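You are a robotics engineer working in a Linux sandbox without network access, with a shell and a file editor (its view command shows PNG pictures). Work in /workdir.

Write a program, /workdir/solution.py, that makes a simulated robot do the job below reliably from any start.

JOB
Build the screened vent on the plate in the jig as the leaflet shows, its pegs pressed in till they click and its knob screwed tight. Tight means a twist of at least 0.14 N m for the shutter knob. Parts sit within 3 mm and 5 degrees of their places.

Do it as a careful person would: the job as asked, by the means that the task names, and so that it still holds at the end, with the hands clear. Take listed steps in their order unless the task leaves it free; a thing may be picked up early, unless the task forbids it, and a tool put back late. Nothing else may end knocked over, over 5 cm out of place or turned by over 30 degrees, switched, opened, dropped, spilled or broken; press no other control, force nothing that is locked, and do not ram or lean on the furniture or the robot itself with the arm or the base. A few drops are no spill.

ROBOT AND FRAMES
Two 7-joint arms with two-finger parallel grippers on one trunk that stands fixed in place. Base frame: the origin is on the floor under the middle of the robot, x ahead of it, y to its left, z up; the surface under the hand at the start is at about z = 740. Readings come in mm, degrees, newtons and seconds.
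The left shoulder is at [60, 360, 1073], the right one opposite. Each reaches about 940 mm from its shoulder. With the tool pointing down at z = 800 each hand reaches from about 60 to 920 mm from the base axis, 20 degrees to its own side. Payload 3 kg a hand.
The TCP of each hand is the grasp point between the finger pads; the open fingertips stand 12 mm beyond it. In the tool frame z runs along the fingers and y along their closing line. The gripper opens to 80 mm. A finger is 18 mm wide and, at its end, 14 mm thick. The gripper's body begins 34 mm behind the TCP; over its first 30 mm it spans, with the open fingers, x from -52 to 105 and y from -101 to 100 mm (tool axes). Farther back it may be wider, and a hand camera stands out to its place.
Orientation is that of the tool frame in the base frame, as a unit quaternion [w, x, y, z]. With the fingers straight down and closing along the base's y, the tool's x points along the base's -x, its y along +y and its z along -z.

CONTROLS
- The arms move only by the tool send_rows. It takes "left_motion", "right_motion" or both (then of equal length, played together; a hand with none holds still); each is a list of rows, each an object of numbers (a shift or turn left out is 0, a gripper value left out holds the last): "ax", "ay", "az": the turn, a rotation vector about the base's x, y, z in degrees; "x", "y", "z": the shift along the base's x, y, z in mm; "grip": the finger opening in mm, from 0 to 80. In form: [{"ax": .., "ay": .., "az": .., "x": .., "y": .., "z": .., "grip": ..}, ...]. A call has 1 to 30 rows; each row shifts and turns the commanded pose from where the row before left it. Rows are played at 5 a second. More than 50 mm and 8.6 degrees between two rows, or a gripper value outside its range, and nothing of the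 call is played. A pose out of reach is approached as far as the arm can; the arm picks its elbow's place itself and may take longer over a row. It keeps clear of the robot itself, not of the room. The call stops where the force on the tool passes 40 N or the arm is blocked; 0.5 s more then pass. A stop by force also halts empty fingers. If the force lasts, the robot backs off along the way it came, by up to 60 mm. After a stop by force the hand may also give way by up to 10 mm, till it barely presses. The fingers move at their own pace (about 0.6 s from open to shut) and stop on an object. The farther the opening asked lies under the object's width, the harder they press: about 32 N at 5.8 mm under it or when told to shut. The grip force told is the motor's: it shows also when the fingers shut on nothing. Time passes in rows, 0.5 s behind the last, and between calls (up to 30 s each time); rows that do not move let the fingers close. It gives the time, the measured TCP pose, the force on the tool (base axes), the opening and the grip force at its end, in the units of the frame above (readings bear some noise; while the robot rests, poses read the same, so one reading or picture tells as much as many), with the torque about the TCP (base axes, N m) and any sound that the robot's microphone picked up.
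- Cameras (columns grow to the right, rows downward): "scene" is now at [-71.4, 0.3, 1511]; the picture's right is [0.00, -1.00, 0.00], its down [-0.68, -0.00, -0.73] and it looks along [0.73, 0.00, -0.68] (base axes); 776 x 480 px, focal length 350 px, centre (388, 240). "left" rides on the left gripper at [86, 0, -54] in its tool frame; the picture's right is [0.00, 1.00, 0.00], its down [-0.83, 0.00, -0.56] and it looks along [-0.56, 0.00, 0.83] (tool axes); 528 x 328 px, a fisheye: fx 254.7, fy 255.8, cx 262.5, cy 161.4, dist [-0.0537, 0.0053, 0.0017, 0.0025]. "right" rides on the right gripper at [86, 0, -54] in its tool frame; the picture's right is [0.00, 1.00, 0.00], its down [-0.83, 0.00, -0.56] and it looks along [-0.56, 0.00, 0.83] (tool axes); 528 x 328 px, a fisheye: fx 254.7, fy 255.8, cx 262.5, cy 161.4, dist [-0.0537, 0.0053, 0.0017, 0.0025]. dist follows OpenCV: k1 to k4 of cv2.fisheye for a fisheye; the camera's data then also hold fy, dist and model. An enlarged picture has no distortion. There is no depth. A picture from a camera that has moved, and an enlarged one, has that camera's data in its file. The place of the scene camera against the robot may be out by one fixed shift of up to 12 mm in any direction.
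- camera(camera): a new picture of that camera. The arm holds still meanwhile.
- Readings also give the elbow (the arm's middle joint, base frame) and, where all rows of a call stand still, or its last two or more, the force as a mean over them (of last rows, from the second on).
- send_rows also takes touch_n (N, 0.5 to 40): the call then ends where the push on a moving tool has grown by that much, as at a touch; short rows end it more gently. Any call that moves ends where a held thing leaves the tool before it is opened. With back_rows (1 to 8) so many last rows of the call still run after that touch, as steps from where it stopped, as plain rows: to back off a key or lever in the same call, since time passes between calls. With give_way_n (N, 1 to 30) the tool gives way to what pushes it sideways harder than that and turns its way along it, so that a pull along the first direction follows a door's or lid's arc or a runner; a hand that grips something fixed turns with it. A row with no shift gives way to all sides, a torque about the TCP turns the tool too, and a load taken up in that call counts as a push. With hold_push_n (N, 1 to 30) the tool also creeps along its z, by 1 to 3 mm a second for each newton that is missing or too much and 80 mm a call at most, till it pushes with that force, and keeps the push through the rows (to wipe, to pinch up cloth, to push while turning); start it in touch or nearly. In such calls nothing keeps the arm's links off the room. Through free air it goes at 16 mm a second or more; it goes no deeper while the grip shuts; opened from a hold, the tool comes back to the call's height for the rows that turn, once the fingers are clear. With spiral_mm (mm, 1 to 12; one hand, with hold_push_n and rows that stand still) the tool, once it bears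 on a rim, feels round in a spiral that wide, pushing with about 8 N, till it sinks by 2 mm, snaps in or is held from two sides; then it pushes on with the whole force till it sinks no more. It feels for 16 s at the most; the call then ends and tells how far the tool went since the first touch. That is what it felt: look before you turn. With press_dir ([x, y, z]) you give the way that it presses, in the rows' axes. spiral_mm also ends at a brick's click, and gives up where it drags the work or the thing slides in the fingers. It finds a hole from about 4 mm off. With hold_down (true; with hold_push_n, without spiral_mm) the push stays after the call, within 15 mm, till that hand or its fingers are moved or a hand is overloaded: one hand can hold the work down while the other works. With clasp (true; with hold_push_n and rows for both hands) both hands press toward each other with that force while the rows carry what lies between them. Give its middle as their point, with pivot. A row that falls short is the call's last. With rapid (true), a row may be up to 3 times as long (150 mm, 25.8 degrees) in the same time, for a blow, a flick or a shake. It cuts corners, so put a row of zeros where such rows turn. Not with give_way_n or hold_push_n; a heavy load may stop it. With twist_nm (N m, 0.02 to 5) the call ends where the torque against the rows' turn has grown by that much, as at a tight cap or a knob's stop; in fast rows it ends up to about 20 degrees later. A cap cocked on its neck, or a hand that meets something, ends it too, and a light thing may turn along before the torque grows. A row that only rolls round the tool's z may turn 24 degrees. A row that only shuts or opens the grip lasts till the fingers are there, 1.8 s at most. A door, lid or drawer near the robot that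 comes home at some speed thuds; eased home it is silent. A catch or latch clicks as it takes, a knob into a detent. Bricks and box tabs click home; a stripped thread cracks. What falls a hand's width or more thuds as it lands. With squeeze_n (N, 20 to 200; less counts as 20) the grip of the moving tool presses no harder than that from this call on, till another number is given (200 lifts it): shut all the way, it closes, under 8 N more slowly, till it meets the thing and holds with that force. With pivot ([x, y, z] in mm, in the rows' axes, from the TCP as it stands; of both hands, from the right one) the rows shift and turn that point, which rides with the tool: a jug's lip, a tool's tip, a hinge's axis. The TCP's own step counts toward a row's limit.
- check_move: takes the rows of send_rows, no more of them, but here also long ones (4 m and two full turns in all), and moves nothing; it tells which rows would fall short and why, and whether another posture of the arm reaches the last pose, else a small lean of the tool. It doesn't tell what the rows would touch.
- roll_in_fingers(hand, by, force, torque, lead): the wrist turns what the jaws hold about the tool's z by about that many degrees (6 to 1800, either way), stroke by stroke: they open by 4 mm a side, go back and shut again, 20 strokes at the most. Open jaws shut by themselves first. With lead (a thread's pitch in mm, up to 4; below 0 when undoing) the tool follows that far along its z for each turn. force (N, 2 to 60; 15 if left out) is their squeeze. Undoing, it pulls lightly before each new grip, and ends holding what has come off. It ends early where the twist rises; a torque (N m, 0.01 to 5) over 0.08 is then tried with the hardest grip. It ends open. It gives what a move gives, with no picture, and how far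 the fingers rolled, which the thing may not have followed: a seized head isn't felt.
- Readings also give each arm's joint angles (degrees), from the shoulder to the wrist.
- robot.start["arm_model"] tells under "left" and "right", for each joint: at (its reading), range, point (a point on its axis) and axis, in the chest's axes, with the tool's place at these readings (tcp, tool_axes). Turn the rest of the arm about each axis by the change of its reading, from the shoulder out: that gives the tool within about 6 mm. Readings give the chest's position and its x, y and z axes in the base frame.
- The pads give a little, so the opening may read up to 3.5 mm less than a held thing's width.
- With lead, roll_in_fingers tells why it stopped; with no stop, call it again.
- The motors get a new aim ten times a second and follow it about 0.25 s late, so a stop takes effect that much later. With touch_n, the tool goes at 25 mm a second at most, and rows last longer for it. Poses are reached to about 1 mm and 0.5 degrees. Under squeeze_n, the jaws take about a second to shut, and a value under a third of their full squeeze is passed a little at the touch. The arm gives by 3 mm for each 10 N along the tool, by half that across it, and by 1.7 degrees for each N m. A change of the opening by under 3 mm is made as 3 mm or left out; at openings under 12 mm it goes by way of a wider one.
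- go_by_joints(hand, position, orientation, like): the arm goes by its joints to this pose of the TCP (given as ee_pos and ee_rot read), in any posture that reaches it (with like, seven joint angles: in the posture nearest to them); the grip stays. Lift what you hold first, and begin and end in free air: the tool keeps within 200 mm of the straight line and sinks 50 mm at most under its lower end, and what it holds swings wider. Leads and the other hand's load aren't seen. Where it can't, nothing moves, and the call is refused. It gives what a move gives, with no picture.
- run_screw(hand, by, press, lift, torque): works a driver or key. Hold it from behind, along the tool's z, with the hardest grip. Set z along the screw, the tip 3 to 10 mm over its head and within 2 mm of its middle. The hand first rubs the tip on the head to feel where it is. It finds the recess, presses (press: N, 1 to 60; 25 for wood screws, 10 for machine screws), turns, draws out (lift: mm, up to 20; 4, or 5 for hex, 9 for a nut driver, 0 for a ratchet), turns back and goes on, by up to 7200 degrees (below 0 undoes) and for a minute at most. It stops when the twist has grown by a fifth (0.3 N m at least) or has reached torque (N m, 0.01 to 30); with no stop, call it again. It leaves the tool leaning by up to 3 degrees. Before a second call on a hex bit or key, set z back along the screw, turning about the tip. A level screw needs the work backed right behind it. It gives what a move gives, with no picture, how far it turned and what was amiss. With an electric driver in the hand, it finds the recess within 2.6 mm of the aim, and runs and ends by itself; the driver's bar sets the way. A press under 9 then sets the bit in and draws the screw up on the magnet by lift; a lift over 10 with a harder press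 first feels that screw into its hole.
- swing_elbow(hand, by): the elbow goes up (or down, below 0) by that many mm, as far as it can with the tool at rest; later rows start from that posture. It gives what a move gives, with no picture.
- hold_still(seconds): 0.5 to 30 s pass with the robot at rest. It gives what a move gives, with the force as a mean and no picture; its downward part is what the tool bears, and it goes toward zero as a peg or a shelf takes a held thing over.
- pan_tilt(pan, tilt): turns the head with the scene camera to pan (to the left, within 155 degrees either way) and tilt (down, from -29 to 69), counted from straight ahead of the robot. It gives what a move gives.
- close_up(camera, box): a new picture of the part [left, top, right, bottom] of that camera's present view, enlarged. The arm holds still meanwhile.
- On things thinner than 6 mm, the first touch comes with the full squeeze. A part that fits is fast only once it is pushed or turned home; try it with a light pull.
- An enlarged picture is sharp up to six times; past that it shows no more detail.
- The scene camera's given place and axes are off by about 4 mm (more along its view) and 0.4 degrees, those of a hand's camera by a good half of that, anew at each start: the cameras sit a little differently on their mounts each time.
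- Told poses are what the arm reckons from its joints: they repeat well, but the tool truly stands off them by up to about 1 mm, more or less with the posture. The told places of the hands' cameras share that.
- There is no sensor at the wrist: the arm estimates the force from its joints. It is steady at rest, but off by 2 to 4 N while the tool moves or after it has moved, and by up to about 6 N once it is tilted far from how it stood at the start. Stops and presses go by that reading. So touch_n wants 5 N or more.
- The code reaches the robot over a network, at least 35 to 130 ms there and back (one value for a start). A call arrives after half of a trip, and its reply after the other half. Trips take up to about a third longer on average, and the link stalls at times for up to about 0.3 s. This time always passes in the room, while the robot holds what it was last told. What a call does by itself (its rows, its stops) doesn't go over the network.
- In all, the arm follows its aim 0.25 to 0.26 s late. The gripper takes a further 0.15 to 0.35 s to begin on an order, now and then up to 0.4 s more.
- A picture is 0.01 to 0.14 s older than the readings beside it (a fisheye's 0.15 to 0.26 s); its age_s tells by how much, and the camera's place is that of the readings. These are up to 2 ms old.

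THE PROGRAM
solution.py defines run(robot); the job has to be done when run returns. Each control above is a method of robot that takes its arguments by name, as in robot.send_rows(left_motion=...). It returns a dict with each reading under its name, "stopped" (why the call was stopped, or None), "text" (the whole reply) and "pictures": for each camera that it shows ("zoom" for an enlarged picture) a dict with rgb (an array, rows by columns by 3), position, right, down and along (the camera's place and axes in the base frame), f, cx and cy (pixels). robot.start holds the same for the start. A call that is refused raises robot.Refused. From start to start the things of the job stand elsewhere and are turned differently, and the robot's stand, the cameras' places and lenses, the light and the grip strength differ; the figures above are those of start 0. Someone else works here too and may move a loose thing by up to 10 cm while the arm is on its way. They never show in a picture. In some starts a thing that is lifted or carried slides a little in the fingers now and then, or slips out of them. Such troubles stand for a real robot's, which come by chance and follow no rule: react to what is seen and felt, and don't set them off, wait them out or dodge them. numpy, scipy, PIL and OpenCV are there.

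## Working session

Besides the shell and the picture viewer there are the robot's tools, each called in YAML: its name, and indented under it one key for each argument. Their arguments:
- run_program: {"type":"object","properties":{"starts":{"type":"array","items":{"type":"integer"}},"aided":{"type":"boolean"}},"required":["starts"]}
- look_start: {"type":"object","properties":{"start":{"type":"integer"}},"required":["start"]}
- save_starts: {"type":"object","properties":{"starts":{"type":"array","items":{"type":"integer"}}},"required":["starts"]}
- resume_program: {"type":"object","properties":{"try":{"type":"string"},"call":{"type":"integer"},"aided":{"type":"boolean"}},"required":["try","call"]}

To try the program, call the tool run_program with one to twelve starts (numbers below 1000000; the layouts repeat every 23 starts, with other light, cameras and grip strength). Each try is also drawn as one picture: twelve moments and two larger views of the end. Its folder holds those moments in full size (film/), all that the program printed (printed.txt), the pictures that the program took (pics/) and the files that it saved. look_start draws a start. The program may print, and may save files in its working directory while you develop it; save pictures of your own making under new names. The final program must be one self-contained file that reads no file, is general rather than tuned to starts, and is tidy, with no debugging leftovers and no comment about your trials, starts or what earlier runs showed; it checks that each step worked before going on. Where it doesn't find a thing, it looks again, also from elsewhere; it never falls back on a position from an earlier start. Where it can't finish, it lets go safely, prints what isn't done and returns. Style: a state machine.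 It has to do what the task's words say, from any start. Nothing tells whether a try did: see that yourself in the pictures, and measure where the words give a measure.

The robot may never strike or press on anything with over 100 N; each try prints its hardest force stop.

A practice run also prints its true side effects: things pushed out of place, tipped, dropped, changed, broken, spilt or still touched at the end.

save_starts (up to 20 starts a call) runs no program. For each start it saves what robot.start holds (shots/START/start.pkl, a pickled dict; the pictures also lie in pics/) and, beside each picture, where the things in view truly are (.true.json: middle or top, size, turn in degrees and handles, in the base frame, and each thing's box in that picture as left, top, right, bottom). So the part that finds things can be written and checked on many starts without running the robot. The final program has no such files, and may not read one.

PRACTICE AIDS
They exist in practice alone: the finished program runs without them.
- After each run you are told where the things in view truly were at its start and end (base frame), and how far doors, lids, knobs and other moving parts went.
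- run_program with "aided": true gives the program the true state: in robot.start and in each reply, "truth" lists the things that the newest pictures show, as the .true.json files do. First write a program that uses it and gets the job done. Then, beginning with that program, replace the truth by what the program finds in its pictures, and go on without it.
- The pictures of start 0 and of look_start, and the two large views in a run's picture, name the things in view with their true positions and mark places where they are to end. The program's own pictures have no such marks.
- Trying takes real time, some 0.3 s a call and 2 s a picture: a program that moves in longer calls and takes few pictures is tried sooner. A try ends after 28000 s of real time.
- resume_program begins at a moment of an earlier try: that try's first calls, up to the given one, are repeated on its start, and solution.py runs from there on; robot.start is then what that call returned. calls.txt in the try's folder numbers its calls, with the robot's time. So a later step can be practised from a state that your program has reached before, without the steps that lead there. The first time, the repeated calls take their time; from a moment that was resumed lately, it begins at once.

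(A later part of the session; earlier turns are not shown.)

```bash
cd /workdir && ls && wc -l src/*.py dev/*.py && cat dev/core.py dev/harness.py
```

```text
data
dev
pics
runs
shots
solution.py
src
start0
   180 src/a_geometry.py
   146 src/b_shapes.py
   169 src/c_vision.py
   248 src/d_arms.py
   292 src/e_bench.py
   115 src/f_grasps.py
   222 src/g_handling.py
   404 src/h_job.py
    26 dev/core.py
     7 dev/ed.py
   120 dev/harness.py
    65 dev/lib.py
     7 dev/mont.py
     8 dev/pics.py
    23 dev/viz.py
  2032 total
import glob as _g
for _f in sorted(_g.glob('/workdir/src/[a-z]_*.py')): exec(compile(open(_f).read(),_f,'exec'))
import pickle
def W(n,im): cv2.imwrite(n,np.ascontiguousarray(im[...,::-1]))
def rgb_of(v): return v.shade.astype('u1')
def draw(im,view,shape,t,col=(255,0,0),blockers=NOTHING):
    p,w=view.outline(shape,t,blockers)
    for u in view.project(p): cv2.circle(im,(int((u[0]-.5)*16),int((u[1]-.5)*16)),14,col,-1,cv2.LINE_AA,4)
    return im
def tile(ims,cols,size=None):
    if size: ims=[cv2.resize(i,(int(i.shape[1]*size/i.shape[0]),size),interpolation=cv2.INTER_AREA) for i in ims]
    H=max(i.shape[0] for i in ims); Wd=max(i.shape[1] for i in ims); M=np.zeros((H*((len(ims)+cols-1)//cols),Wd*cols,3),'u1')
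    for k,i in enumerate(ims): M[k//cols*H:k//cols*H+i.shape[0],k%cols*Wd:k%cols*Wd+i.shape[1]]=i
    return M
def label(im,s): cv2.putText(im,s,(4,18),0,0.6,(0,0,255),2); return im
def show(t): return '%7.1f %7.1f %6.1f yaw %6.1f z:%s'%(*t[:3,3],heading(t[:3,0]),np.round(t[:3,2],3))
def campose(z): return pose(z['position'],np.column_stack([z['right'],z['down'],z['along']]))
def calib(zs):
    V=[View(z,np.eye(4)) for z in zs]; sh=finger_shape(80)
    F=max((fit(sh,pose(p),V,freedom=(3,3,4,.25,.25,.25),reach=1.5) for p in itertools.product((-2.5,0,2.5),(-2.5,0,2.5),(-5,0,5))),key=lambda f:f.score)
    return inverse(fit(sh,F.pose,V,freedom=(3,3,4,.25,.25,.25),reach=.8).pose)
def mkview(z,C=np.eye(4)):
    cam=campose(z)
    if 'tool' not in z: return View(z,cam)
    T=cam@inverse(CAMERA_MOUNT); return View(z,cam@C,(finger_boxes(z['gap']).grown(.7)+PALM[:2]).at(T),T)
np.set_printoptions(suppress=True,linewidth=160)
"""dev only: logs calls, draws fits, saves state for resume"""
import sys,time,pickle,os,traceback,contextlib
import core
from core import *
LOG=open('log.txt','w',buffering=1); N=[0]; DRAWN=[]; DEPTH=[0]; TRUTH=[None]
def log(*a): print('%4d'%N[0],' '*DEPTH[0],*a,file=LOG)
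core.log=log
def fmt(a):
    if isinstance(a,np.ndarray):
        if a.shape==(4,4): return '<%.1f %.1f %.1f y%.1f z%s>'%(*a[:3,3],heading(a[:3,1])-90,np.round(a[:3,2],2).tolist())
        return str(np.round(a,1).tolist()) if a.size<7 else 'arr'
    if isinstance(a,Thing): return a.shape.name+fmt(a.pose)
    if isinstance(a,Shape): return a.name
    if isinstance(a,Hand): return a.side
    if isinstance(a,Fit): return 'Fit %.2f/%.2f %s'%(a.score,a.share,fmt(a.pose))
    if isinstance(a,Plan): return 'Plan %.1f %s g%s op%.0f goal%s'%(a.cost,fmt(a.hand),fmt(a.grasp),a.opening,fmt(a.goal))
    if isinstance(a,(float,np.floating)): return '%.2f'%a
    if isinstance(a,(bool,np.bool_,int,str,type(None))): return str(a)
    if isinstance(a,(list,tuple)) and len(a)<4 and type(a) in (list,tuple): return '['+', '.join(map(fmt,a))+']'
    return '.'
class Proxy:
    def __init__(s,r): s.r=r; s.start=r.start; s.Refused=r.Refused
    def __getattr__(s,n):
        if n.startswith('__') or n=='r': raise AttributeError(n)
        def f(**k):
            N[0]+=1; r=getattr(s.r,n)(**k)
            if n!='close_up':
                h='left' if 'left_motion' in k or k.get('hand')=='left' else 'right'
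                o={a:b for a,b in k.items() if not a.endswith('motion')}
                extra=[l for l in r['text'].split('\n') if not l.startswith(('left_','right_','clock','chest','head','left joints','right joints')) and l.strip()]
                if o or r['stopped'] or any(w in r['text'] for w in ('heard','click','thud','crack','short')) or VERBOSE:
                    log('  >',n,h,len(k.get(h+'_motion',[])),o,r[h+'_ee_pos'],'F',r[h+'_contact_force'],'T',r[h+'_torque'],'gap',r[h+'_finger_gap'],' | '.join(extra)[:260])
            if 'heard' in r['text'] and not SEEN: SEEN.append(1); log('KEYS',{k:v for k,v in r.items() if not k.startswith(('left','right','chest','text','truth','pictures'))})
            if r.get('truth'): TRUTH[0]=r['truth']
            return r
        return f
VERBOSE=False; SEEN=[]
def trace(owner,names):
    for n in names.split():
        def mk(f,n):
            def g(*a,**k):
                args=' '.join(fmt(x) for x in list(a)+list(k.values()) if fmt(x)!='.'); t0=time.process_time()
                if n.lower() not in QUIET: log(n,args)
                DEPTH[0]+=1
                try: r=f(*a,**k)
                finally: DEPTH[0]-=1
                if r is not None and fmt(r)!='.': log(' =',n if n in QUIET else '',fmt(r),'(%.0fs)'%(time.process_time()-t0) if time.process_time()-t0>4 else '')
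                return r
            return g
        if hasattr(owner,n): setattr(owner,n,mk(getattr(owner,n),n))
QUIET=set('recognise plan_direct plan_by_stages see_held see_thing'.split())
_fit=core.fit
def fit2(shape,start,views,blockers=NOTHING,*a,**k):
    F=_fit(shape,start,views,blockers,*a,**k)
    for v in views:
        b=v.__dict__.setdefault('best',{})
        if shape.name not in b or F.score>b[shape.name][1].score: b[shape.name]=(shape,F,blockers)
    return F
core.fit=fit2
_init=View.__init__
def flush(keep=0):
    os.makedirs('v',exist_ok=True)
    while len(DRAWN)>keep:
        n,v=DRAWN.pop(0); im=rgb_of(v); txt=str(n)
        for sh,F,bl in v.__dict__.get('best',{}).values(): draw(im,v,sh,F.pose,blockers=bl); txt+=' %s %.2f'%(sh.name[:3],F.score)
        cv2.imwrite('v/%04d.jpg'%n,label(im,txt)[...,::-1])
        if v.tool is not None: pickle.dump(dict(rgb=rgb_of(v),f=v.f,cx=v.centre[0],cy=v.centre[1],camera=v.camera,tool=v.tool,blockers=(v.blockers.middle,v.blockers.axes,v.blockers.half),best={k:(F.pose,F.score) for k,(s,F,b) in v.__dict__.get('best',{}).items()},truth=v.truth),open('v/%04d.pkl'%n,'wb')) if KEEP else None
KEEP=True
def init2(s,*a,**k): _init(s,*a,**k); s.truth=TRUTH[0]; DRAWN.append((N[0],s)); flush(12)
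View.__init__=init2
class P(pickle.Pickler):
    def persistent_id(s,o): return ('S',o.name) if isinstance(o,Shape) else ('R',) if isinstance(o,Proxy) else None
def save(job): P(open('state%d.pkl'%N[0],'wb')).dump(job)
def load(path,n,robot):
    class U(pickle.Unpickler):
        def persistent_load(s,i): return robot if i[0]=='R' else getattr(core,i[1].upper())
    N[0]=n; return U(open('/workdir/runs/%s/state%d.pkl'%(path,n),'rb')).load()
trace(Bench,'measure recognise adopt search sweep survey locate')
trace(Hand,"calibrate"); trace(Handling,"plan_direct plan_by_stages see_thing plan_at pick set_down let_go line_up fetch"); core.fmt=fmt
@contextlib.contextmanager
def session():
    try: yield
    except Exception: log(traceback.format_exc()); print(traceback.format_exc()[-600:])
    finally: flush()
def truth(name,near=None):
    L=[t for t in TRUTH[0] or [] if name in t['name']]
    if not L: return None
    t=min(L,key=lambda t:np.linalg.norm(np.array(t['centre'])-near)) if near is not None else L[0]
    return '%s yaw%s tilt%s %s'%(t['centre'],t['yaw'],t['tilt'],t['foot_top_z'])
core.truth=truth
def again(j,f,*a):
    for k in range(3):
        try: return f(*a)
        except Trouble as e:
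            log('TROUBLE',e)
            for h in j.bench.hands:
                if h.part and h.gap>5: raise
                if h.part:
                    p=h.part; h.part=None; h.move(raised(h.aim,40),12); h.grip(80)

_step=Job.step
def step(s,state):
    s.now=state; log('STATE',state.name); save(s); return _step(s,state)
Job.step=step
def go(robot,run=None,n=None):
  with session():
    if run: j=load(run,n,Proxy(robot)); j.bench.link.readings=robot.start; j.work(j.now)
    else: Job(Proxy(robot)).work()
def twist_test():
    "after tightening: log torque against angle"
    _t=Job.tighten
    def t(j):
        r=_t(j); part=j.knob.part; plan=j.plan_strokes(pose(part.pose[:3,3]*[1,1,0]+Z*(j.jig.pose[2,3]+SHUTTER_THICK))); h=plan.hand
        j.bench.travel(h,raised(plan.goal@plan.grasp,HOVER)); view=h.look(part.boxes.grown(60).corners())
        axis=j.handling.see_thing(view,part,plan.goal).pose[:3,3]; h.grip(plan.opening); h.shift(view.tool,pose(axis)@plan.grasp,5,touch_n=9); h.grip(0); t0=h.tool
        for by in [0]+[1.5]*6+[4]*8+[-4]*3:
            h.follow([turned(h.aim,-Z*by,axis)],turn_pace=3,rest=3); h.look(square(axis,40)); h.play([{}]*2)
            log('tw',round(apart(t0,h.tool)[1],1),h.reading('torque'),h.reading('finger_force'),h.gap,truth('knob'),truth('shutter'),j.bench.link.readings.get('heard'))
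        h.grip(plan.opening); h.move(raised(h.aim,HOVER),12); return r
    Job.tighten=t
```

```bash
cd /workdir && cat src/h_job.py
```

```text
# ---------------------------------------------------------------- the job

POCKET_DEEP, GUIDE_X, SHUTTER_BACK = 5.5, 39.5, 1.2
PEG_STARTED, PRESS_FORCE = 14.0, 33.0
STUD_TOP, KNOB_STARTED, THREAD_PITCH, STROKE, TWIST = SHUTTER_THICK + STUD_HIGH, 5.5, 1.0, 100.0, 0.3
MOST_VISITS = 9


class State(enum.Enum):
    SURVEY = "finding the jig"
    SCREEN = "the screen"
    SHUTTER = "the shutter"
    CLEAR = "clearing the room round the jig"
    FAR_GUIDE = "the far guide"
    NEAR_GUIDE = "the near guide"
    PEGS = "the pegs"
    KNOB = "the knob"
    TIGHTEN = "tightening the knob"
    CHECK = "the last check"
    DONE = "done"


class Seat:
    """Where a part belongs in the jig's frame, turned by any of the yaws, and the part that was last put there."""

    def __init__(self, shape, place, yaws):
        self.shape, self.place, self.yaws = shape, np.array(place, float), yaws
        self.part, self.started, self.presses, self.clicked = None, False, 0, False

    def goals(self, plate, shift=(0, 0, 0), tips=(0,)):
        """Poses in which the part may be let go, with their costs; it may be tipped outward where reach asks for it."""
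        lift = self.shape.boxes.half[0, 1] * np.sin(np.radians(tips))
        return [(plate @ pose(self.place + shift + Z * up, turn(Y * -tip) @ turn(Z * yaw)), 0.55 * tip)
                for yaw in self.yaws for tip, up in zip(tips, lift)]

    def offsets(self, t):
        """How far the corners of a long part, or the origin of a round one, lie from the seat at pose t."""
        marks = self.shape.boxes.corners()[0] * (not self.shape.turned)
        return min((apply(t, marks) - apply(seat, marks) for seat, _ in self.goals(np.eye(4))), key=np.linalg.norm)


class Job:
    """The steps of the job. Each does a piece of work, or sees that it is done, and gives the next state."""

    def __init__(self, robot):
        self.bench = Bench(Link(robot))
        self.handling = Handling(self.bench)
        self.screen = Seat(SCREEN, (0, 0, -POCKET_DEEP), (90, -90))
        self.shutter = Seat(SHUTTER, (0, 0, 0), (90, -90))
        self.far_guide, self.near_guide = Seat(GUIDE, (GUIDE_X, 0, 0), (-90,)), Seat(GUIDE, (-GUIDE_X, 0, 0), (90,))
        self.pegs = [Seat(PEG, (a * HOLE_X, b * HOLE_Y, GUIDE_THICK + PEG_HEAD / 2), range(0, 360, 10))
                     for a in (1, -1) for b in SIDES]
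        self.knob = Seat(KNOB, (0, 0, SHUTTER_THICK), (0,))

    @property
    def jig(self):
        return self.bench.all(JIG)[0]

    def loose(self, shape):
        """The parts of a shape that are not built in; searches for one if none is known."""
        known = self.bench.all(shape)
        if all(part.built_in for part in known) and not self.bench.search(shape, len(known) + 1, self.jig.middle):
            raise Trouble(f"a {shape.name} was not found")
        return [part for part in self.bench.all(shape) if not part.built_in]

    def holds(self, seat, limits, shift=(0, 0, 0), level=False):
        """Looks whether the part that was put on a seat sits there, within the limits along the plate's axes.

        The seat also notes whether the part is at least started. A part that is held down is known to be level.
        """
        part, seat.started = seat.part, False
        if part is None:
            return False
        views = [self.bench.look_down(apply(self.jig.pose, seat.place), max(seat.shape.radius + 30, 70), **way)
                 for way in (FIRST_VIEW, SECOND_VIEW)]
        plate = fit(JIG, self.jig.pose, views, self.bench.blockers(self.jig), (3, 3, 2, 0, 0, 0.3))
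        plate = plate.pose if plate.score > 0.25 else self.jig.pose
        blockers = self.bench.blockers(part)
        if seat.shape.turned:
            found = best_of(fit(seat.shape, pose(apply(plate, seat.place + Z * up)), views, blockers, (3, 3, 4, 0, 0, 0))
                            for up in range(0, 25, 4))
        elif level:
            found = fit(seat.shape, plate @ inverse(self.jig.pose) @ part.pose, views, blockers, (3, 3, 1, 0, 0, 1), 5)
        else:
            found = settle(seat.shape, part.pose, views, blockers)
        offsets = np.abs(seat.offsets(inverse(plate) @ found.pose) - shift).max(0)
        log('holds', fmt(found), offsets.round(1), truth(seat.shape.name, found.pose[:3, 3]))
        if found.score > 0.8 * HABITS[seat.shape].least_score:
            part.pose, part.rough = self.jig.pose @ inverse(plate) @ found.pose, False
            seat.started = np.all(offsets < (12, 12, 26))
        part.built_in = seat.started and np.all(offsets < limits)
        return part.built_in

    def bring(self, seat, grasps, goals):
        """Fetches the handiest part for a seat; gives the plan."""
        def handiness(part):
            plan = self.handling.plan_direct(part, grasps, goals, self.handling.endings(part, grasps, goals))
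            return plan.cost, part.middle[0]

        parts = self.loose(seat.shape)
        return self.handling.fetch(min(parts, key=handiness) if len(parts) > 1 else parts[0], grasps, goals)

    def hover(self, plan, height, tolerance):
        """Holds the part at a height over its goal."""
        self.bench.travel(plan.hand, raised(plan.goal @ plan.hand.grasp, 25))
        self.handling.line_up(plan.hand, self.jig, raised(inverse(self.jig.pose) @ plan.goal, height), tolerance)

    def leave(self, seat, plan):
        for other in (self.far_guide, self.near_guide, *self.pegs):
            if other.part is plan.hand.part:
                other.part = None
        seat.part = plan.hand.part
        self.handling.let_go(plan.hand, plan.opening)

    def survey(self):
        for hand in self.bench.hands:
            self.bench.park(hand)
            hand.calibrate()
        self.bench.survey()
        return State.SCREEN

    def point_at(self, point, without, height):
        """Brings shut fingers to a height over a point; gives the hand, and its pose when it touches the point."""
        plan = self.handling.plan_at(pose(point), pointing_poses(), without)
        hand, tool = plan.hand, plan.goal @ plan.grasp
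        self.bench.travel(hand, raised(tool, height + 15))
        hand.grip(0)
        hand.correct(raised(tool, height), 5)
        return hand, tool

    def rub_screen_in(self):
        """Slides a screen that rests on the pocket's rim to the middle, under a light finger."""
        part = self.screen.part
        lack = (self.jig.pose[:3, 3] - part.middle) * [1, 1, 0]
        hand, _ = self.point_at(apply(part.pose, Z * SCREEN_THICK), [part], 8)
        hand.move(raised(hand.aim, -18), 1.5, touch_n=6)
        log('touch', fmt(hand.tool), fmt(_))
        hand.move(raised(hand.aim, -1.5), 1.5)
        hand.move(shifted(hand.aim, lack + unit(lack)), 1.0)
        log('dragged', fmt(hand.tool), hand.reading('contact_force'), truth('screen'))
        hand.rub(2.5 * X, 2.5 * Y, 1.5)
        log('rubbed', fmt(hand.tool), hand.reading('contact_force'), truth('screen'))
        hand.move(raised(hand.aim, HOVER), 12)
        part.pose = shifted(part.pose, lack)

    def fit_screen(self):
        if self.holds(self.screen, (2, 2, 3.3)):
            return State.SHUTTER
        if self.screen.started:
            self.rub_screen_in()
            return State.SCREEN
        plan = self.bring(self.screen, bar_grasps(SCREEN, (3.2,)), self.screen.goals(self.jig.pose, Z * 4.3))
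        self.hover(plan, 6, 0.8)
        self.handling.lower(plan.hand, plan.goal[2, 3])
        plan.hand.rub(2.2 * X, 2.2 * Y, 3)
        self.leave(self.screen, plan)
        return State.SCREEN

    def fit_shutter(self):
        """The shutter goes down a little toward the robot, which leaves more room for the far guide."""
        if self.holds(self.shutter, (1.5, 6, 3.3), -SHUTTER_BACK * X):
            return State.CLEAR
        plan = self.bring(self.shutter, bar_grasps(SHUTTER, (8, 6)), self.shutter.goals(self.jig.pose, -SHUTTER_BACK * X))
        self.hover(plan, 4, 0.7)
        self.handling.lower(plan.hand, plan.goal[2, 3])
        self.leave(self.shutter, plan)
        return State.SHUTTER

    def peg_task(self, seat):
        return peg_grasps_to_insert(), seat.goals(self.jig.pose, Z * (PEG_LONG - PEG_HEAD - PEG_STARTED))

    def knob_task(self):
        return round_grasps(20, 31, range(-30, 31, 10)), [
            (self.jig.pose @ pose(Z * (STUD_TOP - KNOB_STARTED), turn(Z * yaw)), 0) for yaw in range(0, 360, 45)]

    def clear(self):
        """Small parts beside the jig are moved away while the hand can still get at them."""
        for shape, count in ((KNOB, 1), (PEG, 4)):
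            if not self.bench.search(shape, count, self.jig.middle):
                raise Trouble(f"a {shape.name} was not found")
        for part in self.bench.all(PEG) + self.bench.all(KNOB):
            if self.jig.boxes.distance(part.middle).min() < 70:
                seat = min(self.pegs, key=lambda seat: np.linalg.norm(apply(self.jig.pose, seat.place) - part.middle))
                self.handling.clear_away(part, *(self.peg_task(seat) if part.shape is PEG else self.knob_task()))
                return State.CLEAR
        return State.FAR_GUIDE

    def slide_shutter(self, height, width, press):
        """Takes the shutter by its stud or knob and slides it to the middle, then on toward the far guide."""
        part, (away, along) = self.shutter.part, self.jig.pose[:3, :2].T
        grasps = round_grasps(SHUTTER_THICK + height, width, range(-30, 31, 10))
        plan = self.handling.plan_at(part.pose, grasps, [part, self.knob.part])
        hand = plan.hand
        self.bench.travel(hand, raised(part.pose @ plan.grasp, 30))
        view = hand.look(part.boxes.grown(25).corners())
        hand.grip(plan.opening)
        hand.shift(view.tool, self.handling.see_thing(view, part, part.pose).pose @ plan.grasp, 4, touch_n=9)
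        hand.grip(0)
        for _ in range(4):
            view = hand.look(part.boxes.grown(25).corners())
            seen, plate = (self.handling.see_thing(view, thing, thing.pose).pose for thing in (part, self.jig))
            part.pose = self.jig.pose @ inverse(plate) @ seen
            lack = (plate[:3, 3] - seen[:3, 3]) @ along
            log('slide lack', round(lack, 1), truth('shutter'))
            if abs(lack) < 0.8:
                break
            hand.move(shifted(hand.aim, lack * along), 1.5, rest=1, touch_n=12)
        if press:
            hand.move(shifted(hand.aim, press * away), 1.0, touch_n=8)
            part.pose = shifted(part.pose, SHUTTER_BACK * away)
        hand.grip(plan.opening)
        hand.move(raised(hand.aim, HOVER), 12)

    def guide_task(self, seat):
        inward = -np.sign(seat.place[0])
        return bar_grasps(GUIDE, (5.5,)), seat.goals(self.jig.pose, 0.9 * inward * X, (0, 4, 8) if inward < 0 else (0,))

    def take_off_stray_guide(self, seat):
        for part in self.loose(GUIDE):
            if self.jig.boxes.distance(part.middle).min() < 20 and part.middle[2] > self.jig.pose[2, 3]:
                self.handling.clear_away(part, *self.guide_task(seat))

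    def put_guide(self, seat):
        plan = self.bring(seat, *self.guide_task(seat))
        hand, (across, along) = plan.hand, self.jig.pose[:3, :2].T
        self.hover(plan, 14, 0.7)
        for sway in (2.5, 3.5, 0):
            if self.handling.lower(hand, plan.goal[2, 3]) < 3:
                hand.move(shifted(hand.aim, 3.5 * np.sign(seat.place[0]) * across), 1.0, touch_n=6)
                self.leave(seat, plan)
                return
            hand.rub(sway * along, 0.2 * sway * across, 3)
        raise Trouble("the guide does not go down between the posts")

    def fit_far_guide(self):
        if self.holds(self.far_guide, (1.8, 2, 3.3)):
            return State.NEAR_GUIDE
        self.take_off_stray_guide(self.far_guide)
        if not self.holds(self.shutter, (1.9, 7, 3.3), -SHUTTER_BACK * X):
            return State.SHUTTER
        self.put_guide(self.far_guide)
        return State.FAR_GUIDE

    def fit_near_guide(self):
        if self.holds(self.near_guide, (1.8, 2, 3.3)):
            return State.PEGS
        self.take_off_stray_guide(self.near_guide)
        self.slide_shutter(3, 6, 7)
        self.put_guide(self.near_guide)
        return State.NEAR_GUIDE

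    def start_peg(self, seat):
        """Stands a peg in its hole."""
        plan = self.bring(seat, *self.peg_task(seat))
        hand, guide = plan.hand, (self.far_guide if seat.place[0] > 0 else self.near_guide).part
        self.bench.travel(hand, shifted(plan.goal @ hand.grasp, 25 * Z - 22 * plan.goal[:3, 0]))
        view = self.handling.see_held(hand, 25)
        seen = self.handling.see_thing(view, guide, guide.pose, hand).pose
        mouth = min((apply(seen, (a * HOLE_Y, GUIDE_HOLE, GUIDE_THICK)) for a in SIDES),
                    key=lambda point: np.linalg.norm(point - plan.goal[:3, 3]))
        target = pose(mouth + Z * (PEG_TIP + 4), plan.goal[:3, :3]) @ hand.grasp
        hand.shift(view.tool, target, 8, touch_n=8)
        hand.correct(target, 2, touch_n=8)
        for sway in (2, 3.5, 0):
            if self.handling.lower(hand, mouth[2] + PEG_TIP - PEG_STARTED, 2, 3) < PEG_STARTED - 7:
                seat.presses, seat.clicked = 0, False
                self.leave(seat, plan)
                return
            hand.rub(sway * X, sway * Y, 2)
        raise Trouble("the peg does not find its hole")

    def press_peg(self, seat):
        """Presses a peg home with the shut fingers, and listens for the click."""
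        hand, tool = self.point_at(apply(self.jig.pose, seat.place + Z * (PEG_HEAD / 2 + 0.5)), [seat.part], 28)
        self.bench.link.heard.clear()
        hand.move(raised(hand.aim, -44), 2, touch_n=PRESS_FORCE + 2 * min(seat.presses, 2))
        log('pressed', (hand.tool[:3, 3] - tool[:3, 3]).round(1), self.bench.link.heard)
        hand.move(raised(hand.aim, HOVER), 12)
        seat.presses += 1
        seat.clicked |= bool(self.bench.link.heard & {"snap", "click"})

    def fit_pegs(self):
        """A peg counts as home when it has clicked and is down, or stays quite down under three presses."""
        seat = next((seat for seat in self.pegs if not (seat.part and seat.part.built_in)), None)
        if seat is None:
            return State.KNOB
        if not self.holds(seat, (3, 3, 3.5 if seat.clicked else 2 if seat.presses >= 3 else 0)):
            (self.press_peg if seat.started else self.start_peg)(seat)
        return State.PEGS

    def fit_knob(self):
        if self.holds(self.knob, (4, 12, 8.5)):
            return State.TIGHTEN
        plan = self.bring(self.knob, *self.knob_task())
        hand, shutter = plan.hand, self.shutter.part
        goal = pose(Z * (STUD_TOP + 3), shutter.pose[:3, :3].T @ plan.goal[:3, :3])
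        self.bench.travel(hand, raised(shutter.pose @ goal @ hand.grasp, 20))
        self.handling.line_up(hand, shutter, goal, 0.6)
        for sway in (1.5, 2.5, 0):
            if self.handling.lower(hand, plan.goal[2, 3], 1.0) < 2.5:
                self.leave(self.knob, plan)
                return State.KNOB
            hand.rub(sway * X, sway * Y, 2.5)
        raise Trouble("the knob does not go onto the stud")

    def plan_strokes(self, knob):
        """The hand, and its grasp in the knob's frame, that can turn the knob through a whole stroke."""
        grasps, plans = round_grasps(20, 31, range(-24, 25, 6)), []
        for hand in self.bench.hands:
            costs = grasps.costs + sum(self.handling.rate(hand, grasps, self.knob.part, knob @ pose(rotation=turn(-Z * by)))
                                       for by in np.linspace(0, STROKE, 6))
            rolls = np.array([hand.posture(knob @ pose(rotation=turn(-Z * by)) @ grasps.tools)[3] for by in (0, STROKE)])
            costs[np.abs(rolls[1] - rolls[0]) > STROKE + 60] = np.inf
            i = costs.argmin()
            plans.append(Plan(costs[i], hand, grasps.tools[i], 31, grasps.openings[i], knob))
        if np.isinf(cheapest(plans).cost):
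            raise Trouble("no hand can turn the knob")
        return cheapest(plans)

    def tighten(self):
        part = self.knob.part
        plan = self.plan_strokes(pose(part.pose[:3, 3]))
        hand, axis = plan.hand, plan.goal[:3, 3]
        self.bench.travel(hand, raised(plan.goal @ plan.grasp, HOVER))
        view = hand.look(part.boxes.grown(60).corners())
        axis = self.handling.see_thing(view, part, part.pose).pose[:3, 3]
        hand.grip(plan.opening)
        hand.shift(view.tool, pose(axis) @ plan.grasp, 5, touch_n=9)
        seated, firm = self.jig.pose[2, 3] + SHUTTER_THICK, 0
        for stroke in range(45):
            start = pose((*axis[:2], max(axis[2] - stroke * THREAD_PITCH * STROKE / 360, seated))) @ plan.grasp
            hand.correct(start, 30, turn_pace=8.2)
            if apart(hand.tool, start)[0] > 1.2:
                hand.correct(start, 2)
            hand.grip(0)
            if abs(hand.gap - 30) > 3:
                raise Trouble("the fingers missed the knob")
            before, push = hand.tool, 1.5 if stroke < 4 else 0.3
            stopped = hand.follow([shifted(turned(hand.aim, -Z * STROKE * share, axis), -Z * push * share)
                                   for share in np.linspace(0.05, 1, 20)], turn_pace=7.5 if not firm else 2, 
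                                  twist_nm=TWIST if stroke < 28 else 0.7 * TWIST)
            log('stroke', stroke, round(apart(before, hand.tool)[1]), truth('knob'), truth('shutter'))
            firm = firm + 1 if stopped and (not firm or apart(before, hand.tool)[1] < 20) else 0
            hand.grip(plan.opening)
            if firm == 2:
                hand.move(raised(hand.aim, HOVER), 12)
                return State.CHECK
        raise Trouble("the knob does not get tight")

    def check(self):
        """Turning the knob slides the shutter, so that is brought back to the middle before all is looked over."""
        if not self.holds(self.shutter, (2.5, 1.6, 4), level=True):
            if not self.shutter.started:
                raise Trouble("the shutter is not seen in its place")
            self.slide_shutter(20, 31, 0)
            return State.CHECK
        if not all(self.holds(seat, (3, 3, 3.5)) for seat in self.pegs):
            return State.PEGS
        return State.DONE if self.holds(self.knob, (4, 4, 3.5)) else State.KNOB

    def step(self, state):
        return {State.SURVEY: self.survey, State.SCREEN: self.fit_screen, State.SHUTTER: self.fit_shutter,
                State.CLEAR: self.clear, State.FAR_GUIDE: self.fit_far_guide, State.NEAR_GUIDE: self.fit_near_guide,
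                State.PEGS: self.fit_pegs, State.KNOB: self.fit_knob, State.TIGHTEN: self.tighten,
                State.CHECK: self.check}[state]()

    def free_hands(self):
        """Gets both hands empty and clear; tells whether that worked."""
        for _ in range(3):
            with reported("getting clear"):
                for hand in self.bench.hands:
                    self.handling.recover(hand)
                return True
        return False

    def withdraw(self):
        for hand in self.bench.hands:
            with reported("withdrawing"):
                if hand.part:
                    self.handling.lower(hand, TABLE_HEIGHT, 3)
                    self.handling.let_go(hand, hand.gap + 8)
                self.bench.park(hand)

    def work(self, state=State.SURVEY):
        """Runs the steps; a step that makes no headway in several visits ends the job."""
        visits = collections.Counter()
        while state is not State.DONE:
            progress = state, sum(thing.built_in for thing in self.bench.things)
            visits[progress] += 1
            if visits[progress] > MOST_VISITS:
                break
            with reported(state.value):
                state = self.step(state)
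                continue
            if not self.free_hands():
                break
        self.withdraw()
        left = [later.value for later in State][list(State).index(state):-1]
        print("Not done: " + ", ".join(left) if left else "The vent is built.")


def run(robot):
    Job(robot).work()
```

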